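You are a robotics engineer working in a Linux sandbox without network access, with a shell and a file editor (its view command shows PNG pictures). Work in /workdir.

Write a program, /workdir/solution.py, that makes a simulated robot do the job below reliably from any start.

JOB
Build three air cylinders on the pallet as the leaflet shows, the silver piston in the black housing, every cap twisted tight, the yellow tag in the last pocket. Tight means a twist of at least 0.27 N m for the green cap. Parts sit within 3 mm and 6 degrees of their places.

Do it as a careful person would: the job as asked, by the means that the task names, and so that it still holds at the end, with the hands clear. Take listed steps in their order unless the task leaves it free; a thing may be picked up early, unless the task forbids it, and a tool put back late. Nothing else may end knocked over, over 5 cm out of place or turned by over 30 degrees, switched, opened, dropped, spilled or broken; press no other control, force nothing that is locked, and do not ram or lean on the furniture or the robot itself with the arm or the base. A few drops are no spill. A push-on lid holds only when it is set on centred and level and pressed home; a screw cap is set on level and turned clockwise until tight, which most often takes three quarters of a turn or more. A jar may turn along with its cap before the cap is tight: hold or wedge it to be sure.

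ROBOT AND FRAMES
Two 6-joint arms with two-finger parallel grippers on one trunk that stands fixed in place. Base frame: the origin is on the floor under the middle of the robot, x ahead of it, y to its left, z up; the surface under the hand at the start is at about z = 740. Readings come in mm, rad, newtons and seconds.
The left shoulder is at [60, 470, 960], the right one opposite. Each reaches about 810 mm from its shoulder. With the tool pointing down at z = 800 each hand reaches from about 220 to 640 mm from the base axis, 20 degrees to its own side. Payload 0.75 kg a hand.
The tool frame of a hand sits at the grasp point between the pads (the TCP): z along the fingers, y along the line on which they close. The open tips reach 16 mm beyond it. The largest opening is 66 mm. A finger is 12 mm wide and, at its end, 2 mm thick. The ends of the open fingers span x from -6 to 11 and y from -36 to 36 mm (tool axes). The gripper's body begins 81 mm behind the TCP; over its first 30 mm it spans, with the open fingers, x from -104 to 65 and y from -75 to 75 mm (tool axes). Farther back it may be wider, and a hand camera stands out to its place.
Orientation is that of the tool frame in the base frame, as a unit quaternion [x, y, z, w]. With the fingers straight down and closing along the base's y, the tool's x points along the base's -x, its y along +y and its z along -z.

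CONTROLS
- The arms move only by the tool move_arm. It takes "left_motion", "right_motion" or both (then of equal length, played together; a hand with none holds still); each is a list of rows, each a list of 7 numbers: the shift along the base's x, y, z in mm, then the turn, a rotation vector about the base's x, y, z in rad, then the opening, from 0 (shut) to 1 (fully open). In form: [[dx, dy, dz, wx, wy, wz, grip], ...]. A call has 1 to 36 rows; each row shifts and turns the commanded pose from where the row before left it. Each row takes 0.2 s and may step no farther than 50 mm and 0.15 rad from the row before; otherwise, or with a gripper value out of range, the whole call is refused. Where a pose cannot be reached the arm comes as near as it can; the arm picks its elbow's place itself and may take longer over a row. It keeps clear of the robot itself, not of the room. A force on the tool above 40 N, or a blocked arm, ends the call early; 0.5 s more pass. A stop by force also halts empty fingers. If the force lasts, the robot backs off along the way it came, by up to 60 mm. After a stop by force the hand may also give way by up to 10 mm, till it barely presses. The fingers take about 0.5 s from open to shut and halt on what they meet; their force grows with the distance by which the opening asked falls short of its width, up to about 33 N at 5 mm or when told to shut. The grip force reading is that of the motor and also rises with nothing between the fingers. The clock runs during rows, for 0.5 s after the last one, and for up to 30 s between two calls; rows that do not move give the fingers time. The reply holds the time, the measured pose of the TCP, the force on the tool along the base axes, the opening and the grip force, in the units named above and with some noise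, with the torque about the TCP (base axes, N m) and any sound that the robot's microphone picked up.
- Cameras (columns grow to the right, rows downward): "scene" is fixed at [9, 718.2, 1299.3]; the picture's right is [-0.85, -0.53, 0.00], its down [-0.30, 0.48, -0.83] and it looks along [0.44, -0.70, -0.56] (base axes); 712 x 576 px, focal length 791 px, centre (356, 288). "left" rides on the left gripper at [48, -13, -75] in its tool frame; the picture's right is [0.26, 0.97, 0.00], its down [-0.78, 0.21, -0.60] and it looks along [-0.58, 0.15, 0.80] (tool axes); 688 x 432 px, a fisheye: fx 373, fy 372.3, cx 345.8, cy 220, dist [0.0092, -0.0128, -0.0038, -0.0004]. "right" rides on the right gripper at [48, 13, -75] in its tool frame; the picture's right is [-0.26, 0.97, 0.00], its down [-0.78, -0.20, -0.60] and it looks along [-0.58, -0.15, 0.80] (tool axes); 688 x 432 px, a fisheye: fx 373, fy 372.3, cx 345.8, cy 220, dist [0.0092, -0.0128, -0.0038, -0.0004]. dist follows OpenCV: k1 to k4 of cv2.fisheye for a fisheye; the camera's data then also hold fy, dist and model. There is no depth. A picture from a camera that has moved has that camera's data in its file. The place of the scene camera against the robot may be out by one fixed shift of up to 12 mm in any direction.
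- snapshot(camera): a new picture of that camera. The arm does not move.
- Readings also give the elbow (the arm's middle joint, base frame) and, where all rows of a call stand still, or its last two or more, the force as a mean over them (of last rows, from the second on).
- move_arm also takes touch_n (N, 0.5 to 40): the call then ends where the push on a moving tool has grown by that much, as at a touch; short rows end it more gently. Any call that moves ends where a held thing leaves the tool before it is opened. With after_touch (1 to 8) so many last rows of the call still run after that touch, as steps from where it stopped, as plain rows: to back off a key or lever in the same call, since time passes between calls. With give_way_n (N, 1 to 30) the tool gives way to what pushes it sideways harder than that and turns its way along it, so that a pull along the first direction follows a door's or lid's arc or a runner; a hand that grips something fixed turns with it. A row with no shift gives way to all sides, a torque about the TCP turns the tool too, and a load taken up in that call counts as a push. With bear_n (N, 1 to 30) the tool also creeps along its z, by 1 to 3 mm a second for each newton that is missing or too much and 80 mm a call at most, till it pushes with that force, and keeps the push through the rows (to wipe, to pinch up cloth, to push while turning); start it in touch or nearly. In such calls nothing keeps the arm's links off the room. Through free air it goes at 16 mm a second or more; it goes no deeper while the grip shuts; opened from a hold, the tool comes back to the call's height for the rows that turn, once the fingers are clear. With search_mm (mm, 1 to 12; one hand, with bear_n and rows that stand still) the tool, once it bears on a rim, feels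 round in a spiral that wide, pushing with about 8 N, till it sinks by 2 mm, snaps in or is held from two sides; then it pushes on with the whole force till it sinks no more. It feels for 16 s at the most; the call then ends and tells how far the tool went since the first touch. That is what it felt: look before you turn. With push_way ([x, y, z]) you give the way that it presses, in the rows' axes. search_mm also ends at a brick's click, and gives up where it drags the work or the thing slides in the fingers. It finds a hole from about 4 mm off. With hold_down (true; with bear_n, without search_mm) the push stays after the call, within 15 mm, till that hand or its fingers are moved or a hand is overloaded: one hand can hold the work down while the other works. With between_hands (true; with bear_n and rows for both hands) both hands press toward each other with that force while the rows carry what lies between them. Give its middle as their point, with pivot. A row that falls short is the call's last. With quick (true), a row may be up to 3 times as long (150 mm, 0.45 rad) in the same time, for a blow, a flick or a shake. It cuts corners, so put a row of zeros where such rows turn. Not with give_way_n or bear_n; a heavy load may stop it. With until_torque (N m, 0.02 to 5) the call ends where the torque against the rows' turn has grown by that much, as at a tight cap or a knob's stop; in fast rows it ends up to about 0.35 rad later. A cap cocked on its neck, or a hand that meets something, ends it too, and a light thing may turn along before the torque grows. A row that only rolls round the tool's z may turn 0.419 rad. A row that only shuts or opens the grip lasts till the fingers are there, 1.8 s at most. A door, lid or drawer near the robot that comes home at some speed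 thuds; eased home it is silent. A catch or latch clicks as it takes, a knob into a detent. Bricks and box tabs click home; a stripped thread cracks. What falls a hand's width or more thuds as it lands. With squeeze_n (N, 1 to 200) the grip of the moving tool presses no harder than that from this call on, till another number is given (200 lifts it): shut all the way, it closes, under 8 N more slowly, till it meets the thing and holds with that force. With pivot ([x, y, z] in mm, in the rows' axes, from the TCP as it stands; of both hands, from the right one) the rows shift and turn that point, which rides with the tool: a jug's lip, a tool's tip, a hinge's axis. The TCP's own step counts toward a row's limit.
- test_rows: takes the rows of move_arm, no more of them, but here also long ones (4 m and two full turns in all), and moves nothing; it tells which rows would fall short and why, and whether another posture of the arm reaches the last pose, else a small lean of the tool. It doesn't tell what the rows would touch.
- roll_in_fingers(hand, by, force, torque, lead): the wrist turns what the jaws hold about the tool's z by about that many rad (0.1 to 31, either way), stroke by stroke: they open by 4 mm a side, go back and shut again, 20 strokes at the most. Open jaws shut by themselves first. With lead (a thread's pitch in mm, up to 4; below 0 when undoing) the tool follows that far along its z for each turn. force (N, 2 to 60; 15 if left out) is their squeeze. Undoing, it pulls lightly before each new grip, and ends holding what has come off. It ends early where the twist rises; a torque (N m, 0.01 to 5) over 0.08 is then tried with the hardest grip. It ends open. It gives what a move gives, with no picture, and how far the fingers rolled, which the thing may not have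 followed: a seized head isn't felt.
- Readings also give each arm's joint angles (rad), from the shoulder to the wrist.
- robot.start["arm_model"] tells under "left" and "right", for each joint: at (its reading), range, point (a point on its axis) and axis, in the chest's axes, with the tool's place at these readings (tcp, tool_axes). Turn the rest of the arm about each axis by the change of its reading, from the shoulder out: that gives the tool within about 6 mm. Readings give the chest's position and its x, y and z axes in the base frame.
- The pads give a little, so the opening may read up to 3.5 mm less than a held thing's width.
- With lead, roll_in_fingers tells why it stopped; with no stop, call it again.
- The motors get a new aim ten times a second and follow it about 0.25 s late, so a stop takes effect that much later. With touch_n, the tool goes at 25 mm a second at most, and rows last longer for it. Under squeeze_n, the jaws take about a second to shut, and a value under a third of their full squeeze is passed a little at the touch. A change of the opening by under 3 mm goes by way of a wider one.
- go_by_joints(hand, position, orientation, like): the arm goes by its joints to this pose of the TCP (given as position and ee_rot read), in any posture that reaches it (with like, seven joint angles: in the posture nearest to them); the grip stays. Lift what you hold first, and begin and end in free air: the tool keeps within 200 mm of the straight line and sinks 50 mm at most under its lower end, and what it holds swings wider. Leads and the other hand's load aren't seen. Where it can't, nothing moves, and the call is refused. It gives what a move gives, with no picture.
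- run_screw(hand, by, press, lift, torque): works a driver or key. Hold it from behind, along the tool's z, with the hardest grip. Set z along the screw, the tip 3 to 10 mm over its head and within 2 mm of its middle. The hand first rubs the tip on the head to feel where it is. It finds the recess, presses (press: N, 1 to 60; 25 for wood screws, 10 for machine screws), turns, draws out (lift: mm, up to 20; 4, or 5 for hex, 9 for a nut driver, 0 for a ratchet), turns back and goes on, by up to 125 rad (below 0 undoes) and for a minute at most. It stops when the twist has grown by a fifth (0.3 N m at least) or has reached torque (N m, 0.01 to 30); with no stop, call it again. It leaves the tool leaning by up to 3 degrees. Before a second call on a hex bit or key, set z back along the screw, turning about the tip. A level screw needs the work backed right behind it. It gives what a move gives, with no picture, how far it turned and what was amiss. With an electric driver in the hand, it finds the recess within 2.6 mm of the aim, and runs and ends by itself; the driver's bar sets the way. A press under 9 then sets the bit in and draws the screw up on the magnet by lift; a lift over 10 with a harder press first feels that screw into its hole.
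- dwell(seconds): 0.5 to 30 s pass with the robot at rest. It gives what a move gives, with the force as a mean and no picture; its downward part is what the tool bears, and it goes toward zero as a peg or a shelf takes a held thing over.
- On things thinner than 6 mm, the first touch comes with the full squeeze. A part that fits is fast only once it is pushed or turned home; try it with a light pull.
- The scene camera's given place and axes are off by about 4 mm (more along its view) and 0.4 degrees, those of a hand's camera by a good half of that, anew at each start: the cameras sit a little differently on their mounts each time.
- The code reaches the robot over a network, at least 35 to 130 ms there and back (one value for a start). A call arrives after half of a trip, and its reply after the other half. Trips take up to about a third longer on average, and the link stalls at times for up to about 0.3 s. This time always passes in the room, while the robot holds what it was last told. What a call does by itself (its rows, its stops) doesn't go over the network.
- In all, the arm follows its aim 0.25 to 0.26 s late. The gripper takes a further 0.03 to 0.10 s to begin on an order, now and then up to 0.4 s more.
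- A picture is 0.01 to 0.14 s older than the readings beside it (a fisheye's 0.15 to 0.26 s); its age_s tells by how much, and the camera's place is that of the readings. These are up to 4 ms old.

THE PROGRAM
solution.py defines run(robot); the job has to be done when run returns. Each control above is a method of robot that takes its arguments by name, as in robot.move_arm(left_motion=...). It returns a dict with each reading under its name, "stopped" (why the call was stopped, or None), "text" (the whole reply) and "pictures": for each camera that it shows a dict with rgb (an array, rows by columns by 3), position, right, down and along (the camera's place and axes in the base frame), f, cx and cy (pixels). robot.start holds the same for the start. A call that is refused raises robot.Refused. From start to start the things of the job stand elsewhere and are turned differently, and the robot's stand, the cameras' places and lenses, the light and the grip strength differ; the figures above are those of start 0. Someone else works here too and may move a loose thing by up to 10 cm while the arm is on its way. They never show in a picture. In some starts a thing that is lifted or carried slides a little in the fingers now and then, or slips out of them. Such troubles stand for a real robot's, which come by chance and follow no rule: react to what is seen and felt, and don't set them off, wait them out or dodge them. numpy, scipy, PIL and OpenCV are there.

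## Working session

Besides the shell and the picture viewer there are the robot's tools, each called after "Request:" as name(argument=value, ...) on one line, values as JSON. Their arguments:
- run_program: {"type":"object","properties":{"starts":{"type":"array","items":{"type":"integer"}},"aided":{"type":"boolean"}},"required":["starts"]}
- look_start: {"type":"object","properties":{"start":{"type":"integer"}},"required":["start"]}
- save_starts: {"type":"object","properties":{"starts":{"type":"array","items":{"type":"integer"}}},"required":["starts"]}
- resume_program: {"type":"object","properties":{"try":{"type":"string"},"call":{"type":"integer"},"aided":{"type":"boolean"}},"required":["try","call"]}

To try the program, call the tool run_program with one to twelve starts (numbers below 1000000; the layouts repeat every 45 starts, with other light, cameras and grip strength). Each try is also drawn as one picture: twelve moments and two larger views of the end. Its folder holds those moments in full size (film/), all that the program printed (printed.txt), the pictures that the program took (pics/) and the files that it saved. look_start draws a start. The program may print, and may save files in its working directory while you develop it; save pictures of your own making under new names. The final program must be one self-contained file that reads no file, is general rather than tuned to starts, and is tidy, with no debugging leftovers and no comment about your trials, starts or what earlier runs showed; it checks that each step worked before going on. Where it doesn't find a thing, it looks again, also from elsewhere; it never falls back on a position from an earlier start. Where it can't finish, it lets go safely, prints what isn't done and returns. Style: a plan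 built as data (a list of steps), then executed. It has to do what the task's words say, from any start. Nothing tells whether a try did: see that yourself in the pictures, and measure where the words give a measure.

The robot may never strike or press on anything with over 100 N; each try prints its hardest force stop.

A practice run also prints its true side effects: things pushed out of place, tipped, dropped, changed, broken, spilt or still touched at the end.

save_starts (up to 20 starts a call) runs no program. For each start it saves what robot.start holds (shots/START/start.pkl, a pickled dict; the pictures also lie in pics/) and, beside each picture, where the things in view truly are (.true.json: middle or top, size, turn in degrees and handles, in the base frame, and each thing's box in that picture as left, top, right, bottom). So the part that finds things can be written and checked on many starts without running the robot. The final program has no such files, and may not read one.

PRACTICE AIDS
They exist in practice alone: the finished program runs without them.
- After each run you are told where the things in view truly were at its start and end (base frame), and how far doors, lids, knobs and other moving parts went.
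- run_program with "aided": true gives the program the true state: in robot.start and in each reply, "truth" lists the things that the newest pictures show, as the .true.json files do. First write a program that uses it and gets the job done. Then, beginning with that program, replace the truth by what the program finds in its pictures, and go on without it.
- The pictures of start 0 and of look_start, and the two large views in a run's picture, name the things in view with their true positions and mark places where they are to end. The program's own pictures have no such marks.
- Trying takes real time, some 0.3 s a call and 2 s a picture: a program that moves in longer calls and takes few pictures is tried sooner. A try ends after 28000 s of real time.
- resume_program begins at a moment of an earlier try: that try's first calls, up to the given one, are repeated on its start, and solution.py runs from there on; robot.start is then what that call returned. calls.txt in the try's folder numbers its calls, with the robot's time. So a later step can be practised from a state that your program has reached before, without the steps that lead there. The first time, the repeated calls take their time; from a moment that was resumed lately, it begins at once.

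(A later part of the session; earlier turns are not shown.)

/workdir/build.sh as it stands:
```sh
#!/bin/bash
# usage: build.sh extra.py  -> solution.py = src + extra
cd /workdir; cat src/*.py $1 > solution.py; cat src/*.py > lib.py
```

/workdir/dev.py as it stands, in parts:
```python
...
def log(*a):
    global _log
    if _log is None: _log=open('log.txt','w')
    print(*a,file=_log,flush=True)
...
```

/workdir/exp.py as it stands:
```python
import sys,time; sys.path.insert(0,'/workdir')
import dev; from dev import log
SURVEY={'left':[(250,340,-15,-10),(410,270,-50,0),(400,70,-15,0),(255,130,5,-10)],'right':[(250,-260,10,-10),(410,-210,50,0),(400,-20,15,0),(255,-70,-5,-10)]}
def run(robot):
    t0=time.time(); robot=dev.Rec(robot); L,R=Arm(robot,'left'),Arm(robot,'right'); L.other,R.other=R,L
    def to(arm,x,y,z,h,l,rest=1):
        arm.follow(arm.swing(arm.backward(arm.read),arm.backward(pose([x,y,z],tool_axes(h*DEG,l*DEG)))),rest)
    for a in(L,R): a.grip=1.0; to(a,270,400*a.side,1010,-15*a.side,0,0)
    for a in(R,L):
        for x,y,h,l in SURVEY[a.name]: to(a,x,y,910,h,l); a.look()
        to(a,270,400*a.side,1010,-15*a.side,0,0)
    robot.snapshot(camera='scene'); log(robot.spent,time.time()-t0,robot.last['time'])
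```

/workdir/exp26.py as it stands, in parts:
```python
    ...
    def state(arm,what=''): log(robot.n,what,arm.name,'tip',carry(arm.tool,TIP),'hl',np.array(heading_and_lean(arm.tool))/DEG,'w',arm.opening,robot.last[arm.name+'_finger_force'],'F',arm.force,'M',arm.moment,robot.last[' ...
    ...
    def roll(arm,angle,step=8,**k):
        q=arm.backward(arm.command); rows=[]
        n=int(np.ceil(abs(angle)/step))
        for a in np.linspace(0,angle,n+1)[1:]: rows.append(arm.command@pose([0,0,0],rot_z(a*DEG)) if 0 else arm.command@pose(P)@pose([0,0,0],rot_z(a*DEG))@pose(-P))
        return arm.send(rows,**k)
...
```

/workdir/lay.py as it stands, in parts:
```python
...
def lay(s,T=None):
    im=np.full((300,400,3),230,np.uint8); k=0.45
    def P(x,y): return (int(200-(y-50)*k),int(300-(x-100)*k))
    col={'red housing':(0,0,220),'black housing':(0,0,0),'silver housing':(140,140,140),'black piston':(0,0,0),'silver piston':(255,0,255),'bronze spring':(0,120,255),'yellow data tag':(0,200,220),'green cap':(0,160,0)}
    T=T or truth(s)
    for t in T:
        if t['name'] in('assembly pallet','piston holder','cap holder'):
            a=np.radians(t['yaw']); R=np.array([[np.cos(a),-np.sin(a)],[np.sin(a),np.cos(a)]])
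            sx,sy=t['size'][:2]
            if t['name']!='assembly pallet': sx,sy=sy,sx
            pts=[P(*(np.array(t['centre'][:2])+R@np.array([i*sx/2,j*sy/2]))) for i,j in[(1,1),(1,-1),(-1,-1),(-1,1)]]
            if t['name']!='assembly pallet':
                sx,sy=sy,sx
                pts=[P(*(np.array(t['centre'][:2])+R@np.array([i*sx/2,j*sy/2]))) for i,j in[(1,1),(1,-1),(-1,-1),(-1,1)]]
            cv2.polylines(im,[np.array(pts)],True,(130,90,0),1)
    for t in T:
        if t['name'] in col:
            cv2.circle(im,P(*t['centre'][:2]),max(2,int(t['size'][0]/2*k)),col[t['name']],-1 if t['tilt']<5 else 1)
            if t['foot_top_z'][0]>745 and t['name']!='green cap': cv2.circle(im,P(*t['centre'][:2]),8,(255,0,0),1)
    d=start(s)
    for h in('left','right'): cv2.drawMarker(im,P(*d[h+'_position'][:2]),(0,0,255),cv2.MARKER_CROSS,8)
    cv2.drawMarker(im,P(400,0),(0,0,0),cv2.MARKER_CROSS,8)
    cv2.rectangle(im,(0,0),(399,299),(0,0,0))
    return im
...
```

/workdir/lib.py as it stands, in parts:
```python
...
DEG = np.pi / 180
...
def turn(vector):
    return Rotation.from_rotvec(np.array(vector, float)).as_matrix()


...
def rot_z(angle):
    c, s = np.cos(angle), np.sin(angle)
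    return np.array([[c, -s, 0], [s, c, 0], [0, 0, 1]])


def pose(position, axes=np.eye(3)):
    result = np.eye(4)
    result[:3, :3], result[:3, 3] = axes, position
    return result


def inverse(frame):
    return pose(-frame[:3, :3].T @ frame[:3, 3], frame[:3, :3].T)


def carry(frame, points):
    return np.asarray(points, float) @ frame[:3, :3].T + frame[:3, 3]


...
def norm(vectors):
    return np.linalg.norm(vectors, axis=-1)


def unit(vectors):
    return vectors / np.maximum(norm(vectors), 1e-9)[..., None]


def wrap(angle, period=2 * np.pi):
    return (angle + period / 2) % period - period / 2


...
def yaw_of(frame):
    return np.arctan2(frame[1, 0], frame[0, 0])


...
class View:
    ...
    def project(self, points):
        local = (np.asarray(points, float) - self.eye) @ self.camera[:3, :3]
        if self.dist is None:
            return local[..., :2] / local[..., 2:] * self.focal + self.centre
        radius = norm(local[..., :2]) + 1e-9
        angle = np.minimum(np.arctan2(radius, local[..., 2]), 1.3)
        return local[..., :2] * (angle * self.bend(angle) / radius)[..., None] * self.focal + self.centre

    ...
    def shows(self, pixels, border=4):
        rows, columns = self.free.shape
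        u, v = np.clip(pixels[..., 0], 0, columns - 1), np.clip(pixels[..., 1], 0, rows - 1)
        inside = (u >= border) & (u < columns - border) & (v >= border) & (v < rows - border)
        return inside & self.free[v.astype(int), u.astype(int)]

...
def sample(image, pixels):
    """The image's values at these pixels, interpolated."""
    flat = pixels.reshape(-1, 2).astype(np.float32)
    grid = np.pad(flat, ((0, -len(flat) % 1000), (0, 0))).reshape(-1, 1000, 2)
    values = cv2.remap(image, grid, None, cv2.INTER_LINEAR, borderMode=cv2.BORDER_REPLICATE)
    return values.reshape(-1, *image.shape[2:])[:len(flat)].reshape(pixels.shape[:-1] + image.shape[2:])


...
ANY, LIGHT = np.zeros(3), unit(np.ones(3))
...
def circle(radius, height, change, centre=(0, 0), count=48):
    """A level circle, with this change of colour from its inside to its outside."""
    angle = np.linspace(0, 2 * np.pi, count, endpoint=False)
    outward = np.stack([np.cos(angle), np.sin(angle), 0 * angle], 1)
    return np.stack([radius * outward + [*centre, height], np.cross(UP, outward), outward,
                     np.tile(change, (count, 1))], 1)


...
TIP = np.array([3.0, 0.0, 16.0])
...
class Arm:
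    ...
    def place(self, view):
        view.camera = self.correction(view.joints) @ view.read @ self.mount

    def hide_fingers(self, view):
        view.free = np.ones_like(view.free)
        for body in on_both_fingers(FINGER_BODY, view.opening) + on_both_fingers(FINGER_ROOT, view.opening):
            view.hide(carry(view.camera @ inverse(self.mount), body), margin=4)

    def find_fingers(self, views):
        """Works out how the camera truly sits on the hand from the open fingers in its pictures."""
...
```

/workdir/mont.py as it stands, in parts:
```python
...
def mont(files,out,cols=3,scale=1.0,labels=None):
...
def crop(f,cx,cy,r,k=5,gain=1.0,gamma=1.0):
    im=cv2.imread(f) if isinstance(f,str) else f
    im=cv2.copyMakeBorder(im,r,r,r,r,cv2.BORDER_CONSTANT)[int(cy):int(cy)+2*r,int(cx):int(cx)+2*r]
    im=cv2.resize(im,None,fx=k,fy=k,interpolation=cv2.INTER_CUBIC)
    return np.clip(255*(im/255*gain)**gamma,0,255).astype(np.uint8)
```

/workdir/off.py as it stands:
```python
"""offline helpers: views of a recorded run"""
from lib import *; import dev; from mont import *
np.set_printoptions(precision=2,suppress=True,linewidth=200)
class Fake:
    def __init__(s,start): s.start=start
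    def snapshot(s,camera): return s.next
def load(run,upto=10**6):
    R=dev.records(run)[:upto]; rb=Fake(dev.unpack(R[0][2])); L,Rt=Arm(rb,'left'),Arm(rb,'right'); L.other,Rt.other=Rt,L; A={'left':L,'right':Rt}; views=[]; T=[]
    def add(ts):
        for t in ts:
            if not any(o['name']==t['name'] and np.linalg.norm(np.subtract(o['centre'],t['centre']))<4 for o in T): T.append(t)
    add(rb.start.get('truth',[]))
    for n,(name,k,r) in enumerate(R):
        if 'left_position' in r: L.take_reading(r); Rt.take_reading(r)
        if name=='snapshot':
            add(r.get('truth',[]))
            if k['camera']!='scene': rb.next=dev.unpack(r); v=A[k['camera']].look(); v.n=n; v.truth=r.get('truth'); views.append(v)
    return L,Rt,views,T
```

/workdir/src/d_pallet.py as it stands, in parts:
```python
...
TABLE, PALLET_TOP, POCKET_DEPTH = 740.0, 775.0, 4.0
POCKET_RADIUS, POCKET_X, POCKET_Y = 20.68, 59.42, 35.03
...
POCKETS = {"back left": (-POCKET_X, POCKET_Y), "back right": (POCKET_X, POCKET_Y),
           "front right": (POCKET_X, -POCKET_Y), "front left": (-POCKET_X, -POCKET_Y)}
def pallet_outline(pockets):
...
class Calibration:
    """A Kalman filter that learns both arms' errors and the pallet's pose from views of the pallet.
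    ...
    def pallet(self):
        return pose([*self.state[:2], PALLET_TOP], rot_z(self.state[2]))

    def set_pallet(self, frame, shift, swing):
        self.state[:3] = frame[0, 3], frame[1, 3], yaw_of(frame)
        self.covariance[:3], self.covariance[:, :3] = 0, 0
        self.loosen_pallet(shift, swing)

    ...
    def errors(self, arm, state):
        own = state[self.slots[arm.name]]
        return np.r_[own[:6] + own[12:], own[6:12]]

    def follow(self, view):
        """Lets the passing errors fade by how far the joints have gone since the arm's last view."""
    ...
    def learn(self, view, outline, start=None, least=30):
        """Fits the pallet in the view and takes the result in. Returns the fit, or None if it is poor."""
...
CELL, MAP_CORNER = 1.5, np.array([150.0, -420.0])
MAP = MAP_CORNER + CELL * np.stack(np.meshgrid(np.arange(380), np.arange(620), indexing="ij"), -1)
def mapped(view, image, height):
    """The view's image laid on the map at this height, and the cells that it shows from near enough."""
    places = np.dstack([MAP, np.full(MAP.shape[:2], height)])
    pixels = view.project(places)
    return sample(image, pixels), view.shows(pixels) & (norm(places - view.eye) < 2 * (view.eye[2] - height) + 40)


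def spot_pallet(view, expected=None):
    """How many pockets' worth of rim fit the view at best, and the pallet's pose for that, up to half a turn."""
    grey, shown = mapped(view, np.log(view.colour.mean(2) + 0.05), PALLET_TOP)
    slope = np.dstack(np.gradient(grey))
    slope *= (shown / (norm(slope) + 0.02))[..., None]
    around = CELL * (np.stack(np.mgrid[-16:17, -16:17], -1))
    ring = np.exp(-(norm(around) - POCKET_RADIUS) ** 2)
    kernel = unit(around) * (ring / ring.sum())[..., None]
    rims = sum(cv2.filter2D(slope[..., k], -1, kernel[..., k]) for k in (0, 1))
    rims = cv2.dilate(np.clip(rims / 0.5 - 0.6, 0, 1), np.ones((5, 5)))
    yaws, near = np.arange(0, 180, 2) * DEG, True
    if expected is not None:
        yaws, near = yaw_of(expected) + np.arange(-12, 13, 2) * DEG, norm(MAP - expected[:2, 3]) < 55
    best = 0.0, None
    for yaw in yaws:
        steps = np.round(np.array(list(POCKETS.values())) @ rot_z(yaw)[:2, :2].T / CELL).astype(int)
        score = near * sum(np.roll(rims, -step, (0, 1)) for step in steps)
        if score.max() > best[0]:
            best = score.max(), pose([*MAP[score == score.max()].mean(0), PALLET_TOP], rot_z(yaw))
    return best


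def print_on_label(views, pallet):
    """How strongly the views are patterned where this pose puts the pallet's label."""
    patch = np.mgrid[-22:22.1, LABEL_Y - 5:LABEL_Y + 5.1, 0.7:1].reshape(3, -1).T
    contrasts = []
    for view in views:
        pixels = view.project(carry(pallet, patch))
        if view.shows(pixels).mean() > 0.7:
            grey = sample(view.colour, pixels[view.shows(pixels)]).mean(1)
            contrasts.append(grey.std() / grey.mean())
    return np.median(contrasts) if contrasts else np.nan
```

View /workdir/v/a.png

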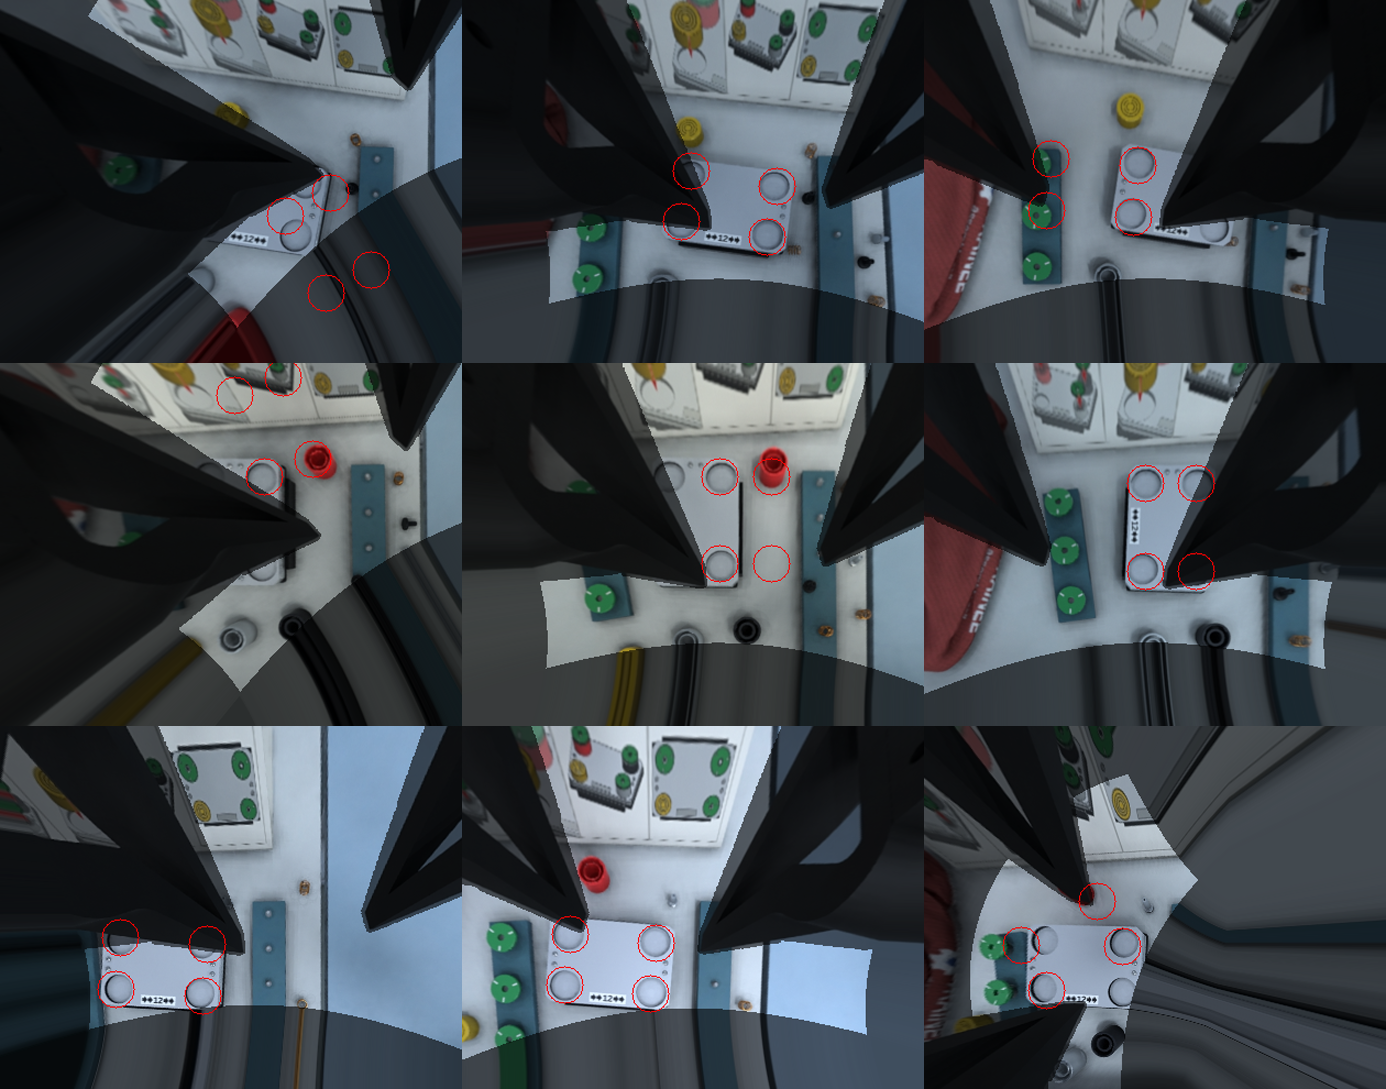

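```bash
cd /workdir && python - <<'E'
p='src/d_pallet.py'; s=open(p).read()
i=s.index('def spot_pallet'); j=s.index('def print_on_label')
s=s[:i]+'''def pocket_map(view):
    """For each cell, from 0 to 1: how much it looks like the middle of a pocket, a ring round a plain floor."""
    grey, shown = mapped(view, np.log(view.colour.mean(2) + 0.05), PALLET_TOP)
    slope = np.dstack(np.gradient(grey)) * shown[..., None]
    around = CELL * np.stack(np.mgrid[-16:17, -16:17], -1)
    ring, floor = np.exp(-(norm(around) - POCKET_RADIUS) ** 2), 1.0 * (norm(around) < 14)
    rough = cv2.filter2D(norm(slope), -1, floor / floor.sum())
    slope /= (norm(slope) + 0.02)[..., None]
    rim = sum(cv2.filter2D(slope[..., k], -1, unit(around)[..., k] * ring / ring.sum()) for k in (0, 1))
    return np.clip(rim / 0.3 - 1, 0, 1) * np.clip(2 - rough / 0.02, 0, 1)


def spot_pallet(views, blur, expected=None):
    """How many pockets fit the views at best, and the pallet's pose for that, up to half a turn."""
    around = CELL * np.stack(np.mgrid[-16:17, -16:17], -1)
    pockets = sum(ndimage.grey_dilation(pocket_map(view), structure=-(norm(around) / blur) ** 2) for view in views)
    pockets = np.sqrt(pockets)
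    yaws, scales, near = np.arange(0, 180, 3) * DEG, [1.0], True
    if expected is not None:
        yaws, scales = yaw_of(expected) + np.arange(-14, 15, 2) * DEG, np.arange(0.91, 1.1, 0.03)
        near = norm(MAP - expected[:2, 3]) < 50
    best = 0.0, None
    for yaw, scale in itertools.product(yaws, scales):
        steps = np.round(np.array(list(POCKETS.values())) @ rot_z(yaw)[:2, :2].T * scale / CELL).astype(int)
        score = near * sum(np.roll(pockets, -step, (0, 1)) for step in steps)
        if score.max() > best[0]:
            seen = np.r_[MAP[score == score.max()][0], PALLET_TOP]
            best = score.max(), pose(views[0].eye + (seen - views[0].eye) / scale, rot_z(yaw))
    return best


'''+s[j:]
s=s.replace('''    around = CELL * np.stack(np.mgrid[-16:17, -16:17], -1)
    pockets = sum(ndimage.grey_dilation(pocket_map(view), structure=-(norm(around) / blur) ** 2) for view in views)
    pockets = np.sqrt(pockets)
''','''    pockets = 0
    for view in views:
        away = CELL * cv2.distanceTransform(np.uint8(pocket_map(view) < 0.3), cv2.DIST_L2, 5)
        pockets = pockets + np.exp(-np.minimum(away / blur, 9) ** 2)
    pockets = np.sqrt(pockets)
''')
open(p,'w').write(s)
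E
./build.sh exp.py; cat > t.py <<'E'
from off import *
import glob,time
for run in sorted(glob.glob('runs/02[78]*')):
    L,R,V,T=load(run[5:],35); n=10 if '028' in run else 8
    for a in(L,R): a.find_fingers([v for v in V[:n] if v.arm is a])
    p=[t for t in T if 'pallet' in t['name']][0]; t0=time.time(); P=pose([*p['centre'][:2],775],rot_z(p['yaw']*DEG))
    S=[spot_pallet(V[:n],18)]; S+=[spot_pallet([v],4,S[0][1]) for v in V[n:]]
    fp=0;tp=0
    for v in V[:n]:
        m=pocket_map(v); k,lab,st,cen=cv2.connectedComponentsWithStats(np.uint8(m>0.3))
        for c in cen[1:]:
            d=norm(carry(P,[[*q,0] for q in POCKETS.values()])[:,:2]-(MAP_CORNER+CELL*c[::-1])).min(); tp+=d<30; fp+=d>=30
    print(run[5:],tp,fp,' '.join('%.1f(%d,%d,%d)'%(s,norm(f[:2,3]-p['centre'][:2]),f[2,3]-775,wrap(yaw_of(f)/DEG-p['yaw'],180)) if s else '-' for s,f in S),'%.1f'%(time.time()-t0))
E
python t.py
```

```text
027_start0 12 3 6.6(5,0,-3) 2.4
027_start12 15 1 7.1(9,0,-3) 2.3
027_start19 10 0 6.0(11,0,3) 2.0
027_start2 9 2 5.7(10,0,-3) 1.7
027_start25 12 3 6.7(7,0,2) 2.3
027_start27 14 2 6.0(4,0,3) 2.0
027_start4 14 0 7.0(7,0,2) 1.9
027_start5 9 4 5.1(17,0,-2) 1.8
027_start6 13 0 6.0(5,0,-3) 1.7
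027_start9 14 0 6.9(10,0,-2) 1.7
028_start1 18 2 8.2(7,0,-1) 3.9(6,0,-1) 3.0(6,0,-1) 3.0(6,-4,3) 2.9(4,0,3) 3.1
028_start10 16 5 7.2(1,0,0) 3.9(2,-10,6) 4.0(6,-5,6) 4.0(2,0,2) 4.0(3,0,2) 3.2
028_start16 17 0 7.7(3,0,0) 3.8(10,-9,0) 3.9(12,-4,2) 4.0(4,-6,-2) 3.0(4,-6,-4) 3.4
028_start20 18 2 7.3(9,0,1) 3.7(3,-16,3) 3.6(12,-9,7) 4.0(7,0,1) 3.9(7,0,3) 3.9
028_start26 14 6 7.1(4,0,3) 4.0(2,-4,1) 3.0(1,0,1) 2.9(6,-6,1) 3.0(4,-13,1) 3.2
028_start29 13 2 7.0(2,0,0) 3.9(1,-12,2) 3.9(5,-5,4) 4.0(3,-6,-2) 4.0(3,-6,-2) 3.9
028_start35 17 2 6.9(4,0,4) 3.9(5,-11,-2) 4.0(11,-5,-2) 4.0(6,0,4) 3.9(2,0,2) 3.6
028_start38 14 5 6.6(3,0,1) 2.0(10,0,-3) 4.0(6,0,1) 3.0(5,-5,-3) 2.0(5,0,-1) 3.2
028_start4 16 2 7.5(9,0,2) 3.6(5,4,-2) 3.7(3,-12,-2) 3.0(9,0,2) 4.0(6,5,2) 3.7
028_start42 14 2 7.3(9,0,2) 3.9(8,-5,0) 4.0(11,-6,2) 2.0(4,0,4) 3.9(7,9,6) 3.2
028_start43 17 6 7.4(2,0,1) 4.0(7,-11,-1) 4.0(6,-6,-1) 3.9(10,-6,1) 4.0(7,-5,1) 3.1
028_start5 10 10 5.5(9,0,-8) 2.0(10,-14,-6) 2.9(29,-17,0) 3.0(0,-13,-2) 2.0(6,-20,-4) 4.0/workdir/lib.py:689: RuntimeWarning: overflow encountered in multiply
  away = CELL * cv2.distanceTransform(np.uint8(pocket_map(view) < 0.3), cv2.DIST_L2, 5)
```

```bash
cd /workdir && python - <<'E'
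p='src/d_pallet.py'; s=open(p).read()
s=s.replace('''        away = CELL * cv2.distanceTransform(np.uint8(pocket_map(view) < 0.3), cv2.DIST_L2, 5)
        pockets = pockets + np.exp(-np.minimum(away / blur, 9) ** 2)''','''        away = CELL * np.minimum(cv2.distanceTransform(np.uint8(pocket_map(view) < 0.3), cv2.DIST_L2, 5), 50)
        pockets = pockets + np.exp(-(away / blur) ** 2)''')
open(p,'w').write(s)
E
./build.sh exp.py; cat >> off.py <<'E'
import os,pickle,glob
def calibrated(run,log=False):
    L,R,V,T=load(run); n=10 if run>'028' else 8; cal=Calibration([L,R])
    for a in(L,R): a.find_fingers([v for v in V[:n] if v.arm is a])
    for v in V[n:]: v.arm.place(v); v.arm.hide_fingers(v)
    f='v/cal_%s.pkl'%run
    if os.path.exists(f) and not log:
        cams,cal.state=pickle.load(open(f,'rb'))
        for v,c in zip(V,cams): v.camera=c
        return cal,V,T
    cal.set_pallet(spot_pallet(V[:n],18)[1],15,5*DEG); rims=pallet_outline(POCKETS)[:160]; out=[]
    for v in (V[n:n+4] if n==10 else V[:n]):
        cal.follow(v); s,st=spot_pallet([v],4,cal.pallet); fit=cal.learn(v,rims,start=st) if s>1.5 else None; out.append(fit and fit.matched)
    for v in V: v.arm.place(v)
    a,b=print_on_label(V[:n+4],cal.pallet),print_on_label(V[:n+4],cal.pallet@pose([0,0,0],rot_z(np.pi)))
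    if b>a: cal.state[2]+=np.pi
    for v in V[:n]: cal.follow(v); fit=cal.learn(v,pallet_outline(POCKETS)); out.append(fit and fit.matched)
    for k in cal.slots.values(): cal.state[k[12:]]=0
    for arm in(L,R): arm.errors=cal.errors(arm,cal.state)
    for v in V: v.arm.place(v)
    p=[t for t in T if 'pallet' in t['name']][0]
    if log: print(run,'%.2f %.2f'%(a,b),cal.state[:2]-p['centre'][:2],'%.1f'%wrap(cal.state[2]/DEG-p['yaw'],360),out)
    pickle.dump(([v.camera for v in V],cal.state),open(f,'wb'))
    return cal,V,T
RUNS=[r[5:] for r in sorted(glob.glob('runs/028*'))]
def target_of(v):
    tip=carry(v.camera@inverse(v.arm.mount),TIP)
    c=[t for t in v.truth if t['name'].split()[-1] in('piston','spring','housing','tag','cap')]
    return min(c,key=lambda t:norm(tip[:2]-t['centre'][:2]))
E
cat > t.py <<'E'
from off import *
C={}
for run in RUNS:
    cal,V,T=calibrated(run,True)
    for v in V[14:]:
        t=target_of(v); px=v.project(np.array(t['centre'],float)); k=t['name']+(' lying' if t['tilt']>45 else '')
        C.setdefault(k,[]).append(crop(v.rgb[...,::-1].copy(),*px,75 if k.split()[1] in('housing','cap','data') else 45,1))
pickle.dump(C,open('v/crops.pkl','wb')); print({k:len(c) for k,c in C.items()})
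ims=[]
for k,n in(('silver piston',8),('silver piston lying',4),('black piston lying',4),('black piston',4),('bronze spring',6),('bronze spring lying',6)): ims+=C[k][::max(1,len(C[k])//n)][:n]
mont(ims,'v/a.png',8,2.2)
E
python t.py
```

```text
028_start1 0.01 0.35 [ 1.6  -2.48] -0.2 [126, 123, 128, 137, 110, 142, 85, 173, 195, None, None, None, 113, None]
028_start10 0.01 0.33 [0.45 2.05] 0.2 [145, 135, 121, 124, None, 72, 104, 154, 55, None, 95, 75, 153, 109]
028_start16 0.01 0.33 [-0.78  2.21] 0.3 [145, 132, 121, 119, None, None, None, 145, None, 80, 113, 63, 177, 196]
028_start20 0.01 0.35 [2.97 1.1 ] 0.2 [151, 133, 121, 121, None, 80, 104, 149, 32, 56, 117, 93, 175, 153]Traceback (most recent call last):
  File "/workdir/t.py", line 7, in <module>
    C.setdefault(k,[]).append(crop(v.rgb[...,::-1].copy(),*px,75 if k.split()[1] in('housing','cap','data') else 45,1))
                              ~~~~^^^^^^^^^^^^^^^^^^^^^^^^^^^^^^^^^^^^^^^^^^^^^^^^^^^^^^^^^^^^^^^^^^^^^^^^^^^^^^^^^^^^
  File "/workdir/mont.py", line 18, in crop
    im=cv2.resize(im,None,fx=k,fy=k,interpolation=cv2.INTER_CUBIC)
cv2.error: OpenCV(4.12.0) /io/opencv/modules/imgproc/src/resize.cpp:4208: error: (-215:Assertion failed) !ssize.empty() in function 'resize'
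```

View /workdir/v/a.png

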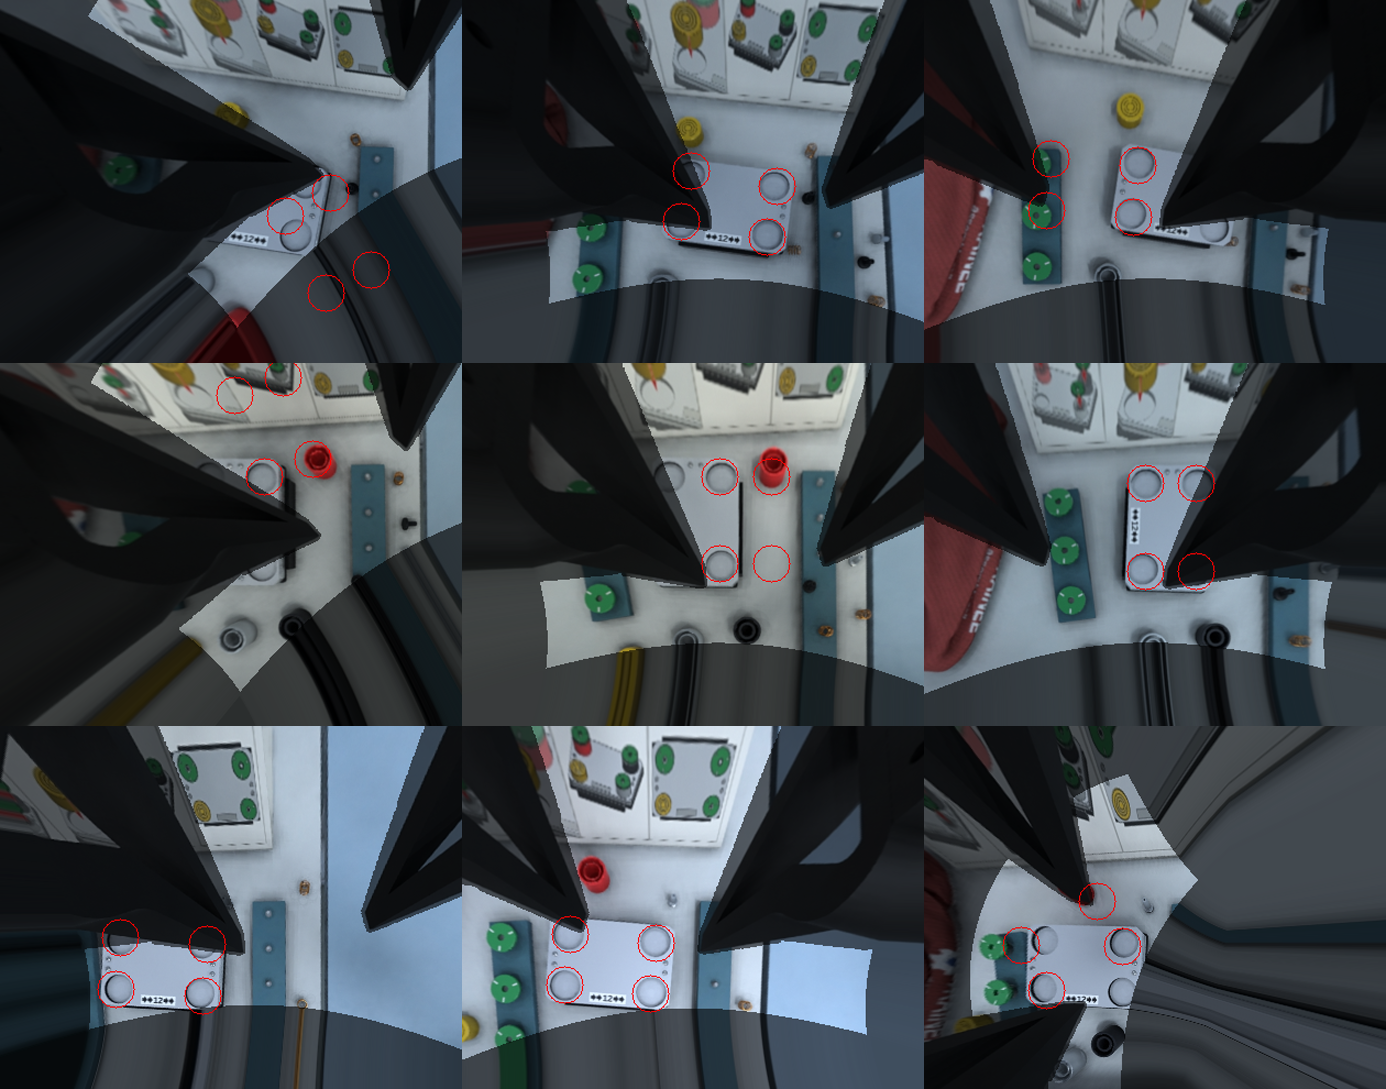

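```bash
cd /workdir && sed -i 's/        C.setdefault(k/        if not v.shows(px): continue\n        C.setdefault(k/' t.py && python t.py | cut -c1-170 | tail -9
```

```text
028_start26 0.36 0.01 [ 1.32 -0.01] -0.3 [152, 133, 113, 121, None, None, None, 89, 48, 68, None, 56, 141, 128]
028_start29 0.01 0.38 [3.56 0.55] 0.0 [158, 154, 112, 117, None, None, None, 49, None, 81, None, 110, 180, 181]
028_start35 0.34 0.01 [1.32 3.75] 0.4 [139, 140, 130, 99, None, 30, None, 86, None, 104, 55, 99, 171, 193]
028_start38 0.01 0.30 [-3.23 -0.23] -0.2 [91, 137, 125, 56, None, None, 47, 97, 67, None, None, 40, 142, 101]
028_start4 0.01 0.36 [-0.84  2.66] 0.6 [146, 159, 129, 137, None, None, None, 116, None, 97, 139, 60, 182, 196]
028_start42 0.34 0.01 [1.07 3.5 ] 0.3 [130, 132, 130, 135, 106, 80, 104, 168, 187, None, None, None, None, None]
028_start43 0.01 0.33 [ 0.63 -1.45] -0.6 [138, 133, 139, 124, None, 108, 114, 149, 103, None, 71, 55, 149, 76]
028_start5 0.00 0.31 [4.73 3.41] 1.0 [76, 141, 96, 84, 49, 73, 91, 140, 110, None, 66, 38, 122, 76]
{'black piston': 20, 'red housing': 12, 'black housing': 10, 'bronze spring': 29, 'black piston lying': 5, 'bronze spring lying': 10, 'silver piston': 12, 'silver housing
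```

View /workdir/v/a.png

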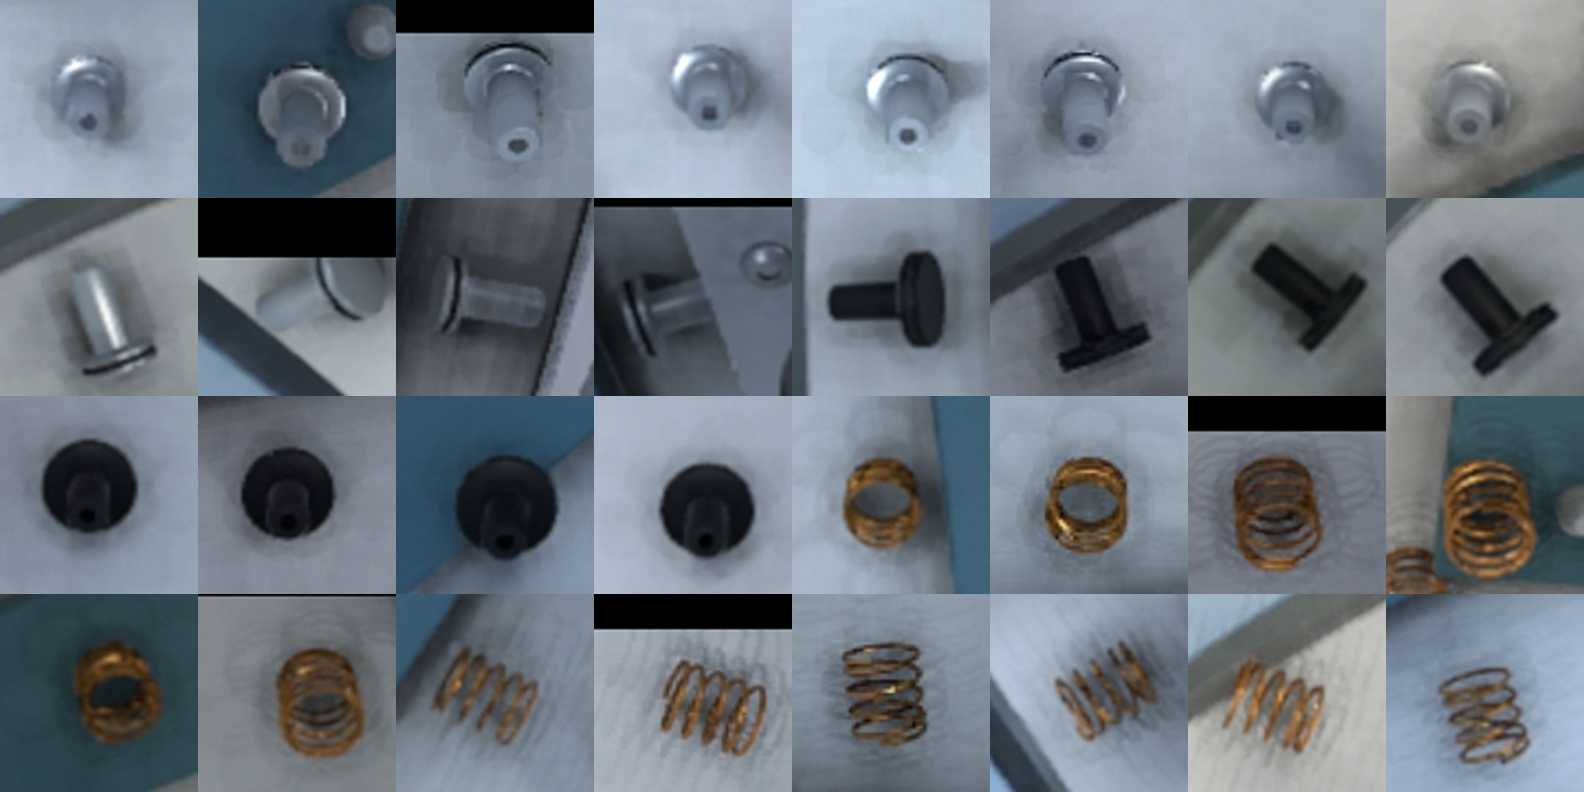

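```bash
cd /workdir && python -c "
import pickle; from mont import *
C=pickle.load(open('v/crops.pkl','rb')); ims=[]
for k,n in(('silver housing',6),('black housing',6),('red housing',3),('yellow data tag',1),('green cap',2)): ims+=[np.uint8(255*(c/255)**(0.6 if 'black' in k else 1)) for c in C[k][::max(1,len(C[k])//n)][:n]]
mont(ims,'v/a.png',6,1.75)"
```

```text
(no output)
```

View /workdir/v/a.png

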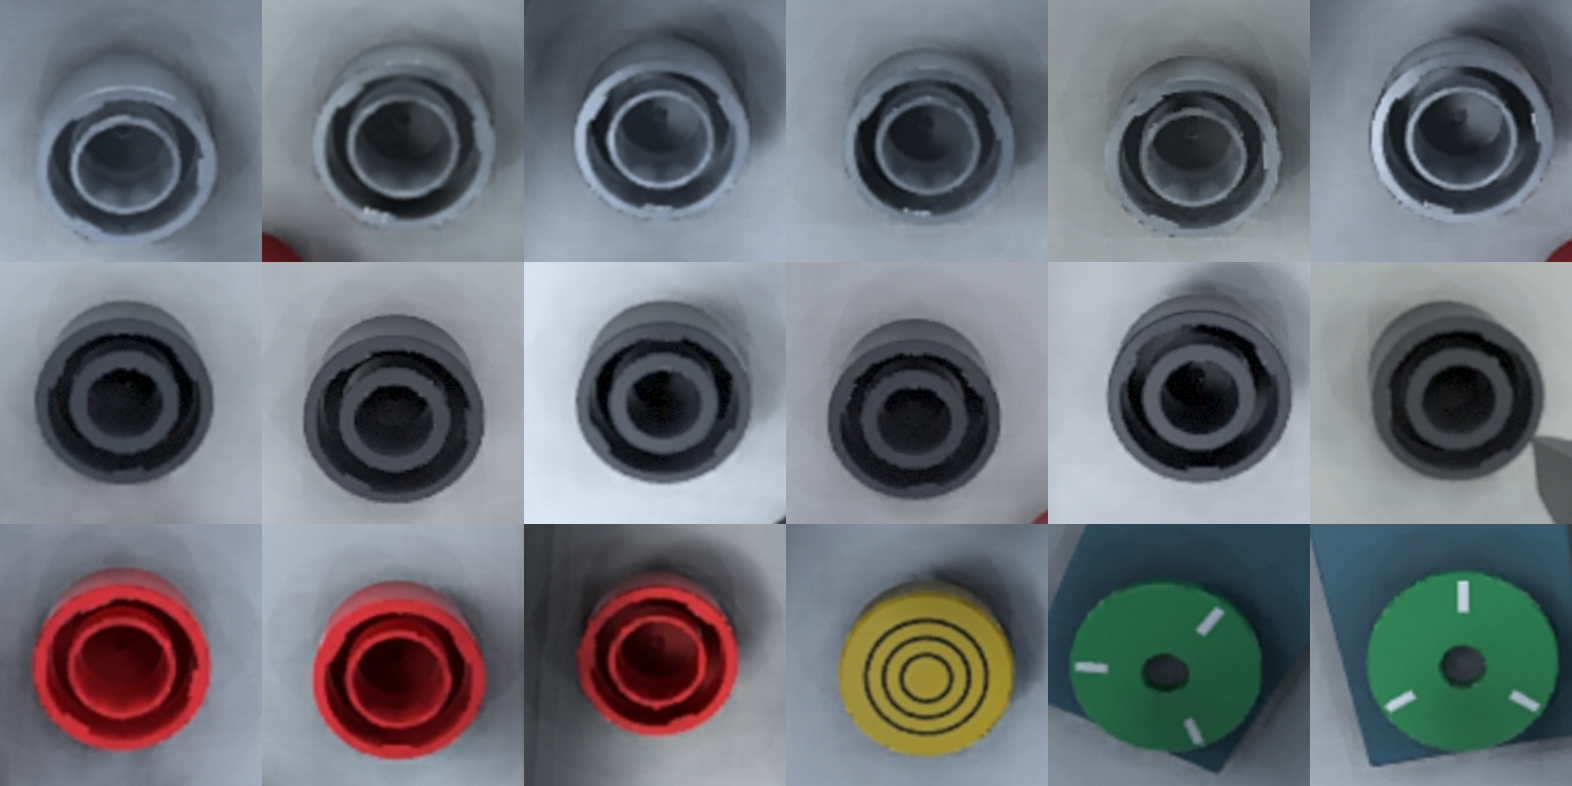

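```bash
cd /workdir && cat > t.py <<'E'
from off import *
S={}
def put(k,v,pts):
    px=v.project(pts)
    if v.shows(px).mean()>0.95 and norm(pts[0]-v.eye)<380:
        c=sample(v.colour,px).mean(0); S.setdefault(k,[]).append([*np.log(c[[0,2]]/c[1]),c.mean(),c.max()])
for run in RUNS:
    cal,V,T=calibrated(run)
    for i,v in enumerate(V):
        for t in v.truth:
            if 'size' not in t: continue
            c=np.array(t['centre'],float); n=t['name']
            if n.endswith('housing'): put(n,v,c+circle(15,12,ANY)[:,0])
            if n.endswith('piston') or n.endswith('spring'): put(n,v,c+circle(2.5,0,ANY)[:,0]); put('round '+n[-6:],v,c+circle(20,-8,ANY)[:,0])
            if n.endswith('tag'): put(n,v,c+circle(15,9,ANY)[:,0])
            if n.endswith('cap'): put(n,v,c+circle(10,4,ANY)[:,0])
            if n=='piston holder': put(n,v,carry(pose(c,rot_z(t['yaw']*DEG)),[[12,-60,4],[-12,-60,4]]))
        put('pallet',v,carry(cal.pallet,circle(15,0,ANY)[:,0]))
for k,a in S.items(): a=np.array(a); print('%-16s'%k,len(a),*[np.percentile(a[:,j],[2,15,50,85,98]) for j in range(3)])
E
python t.py
```

```text
black piston     199 [-0.34 -0.2  -0.12 -0.07 -0.02] [0.02 0.08 0.16 0.2  0.27] [0.06 0.09 0.15 0.27 0.89]
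piston holder    81 [-0.54 -0.47 -0.43 -0.39 -0.36] [0.1  0.12 0.19 0.21 0.25] [0.46 0.51 0.57 0.62 0.7 ]
pallet           127 [-0.13 -0.11 -0.08 -0.06 -0.03] [0.03 0.06 0.12 0.13 0.17] [0.92 1.   1.07 1.19 1.28]
bronze spring    334 [-0.06  0.05  0.14  0.22  0.29] [-0.38 -0.25 -0.13 -0.02  0.07] [0.32 0.42 0.51 0.64 0.88]
round spring     239 [-0.36 -0.14 -0.07 -0.03 -0.02] [-0.02  0.02  0.08  0.11  0.16] [0.49 0.73 0.9  1.   1.13]
silver piston    119 [-0.2  -0.13 -0.11 -0.07 -0.04] [0.02 0.04 0.11 0.13 0.16] [0.51 0.61 0.71 0.85 1.04]
round piston     227 [-0.4  -0.18 -0.08 -0.05 -0.03] [-0.01  0.03  0.09  0.13  0.18] [0.45 0.65 0.86 1.   1.09]
silver housing   58 [-0.16 -0.14 -0.12 -0.07 -0.04] [0.04 0.09 0.13 0.14 0.17] [0.39 0.46 0.57 0.72 0.84]
green cap        273 [-1.07 -0.99 -0.92 -0.83 -0.67] [-0.47 -0.43 -0.39 -0.35 -0.29] [0.44 0.49 0.53 0.58 0.68]
red housing      71 [0.95 1.32 1.53 1.91 2.26] [0.02 0.09 0.14 0.18 0.23] [0.2  0.25 0.38 0.48 0.58]
yellow data tag  59 [0.06 0.09 0.13 0.15 0.19] [-1.26 -1.18 -1.03 -0.89 -0.55] [0.63 0.66 0.71 0.78 0.83]
black housing    74 [-0.21 -0.17 -0.12 -0.09 -0.02] [0.05 0.11 0.19 0.25 0.3 ] [0.07 0.08 0.14 0.19 0.32]
```

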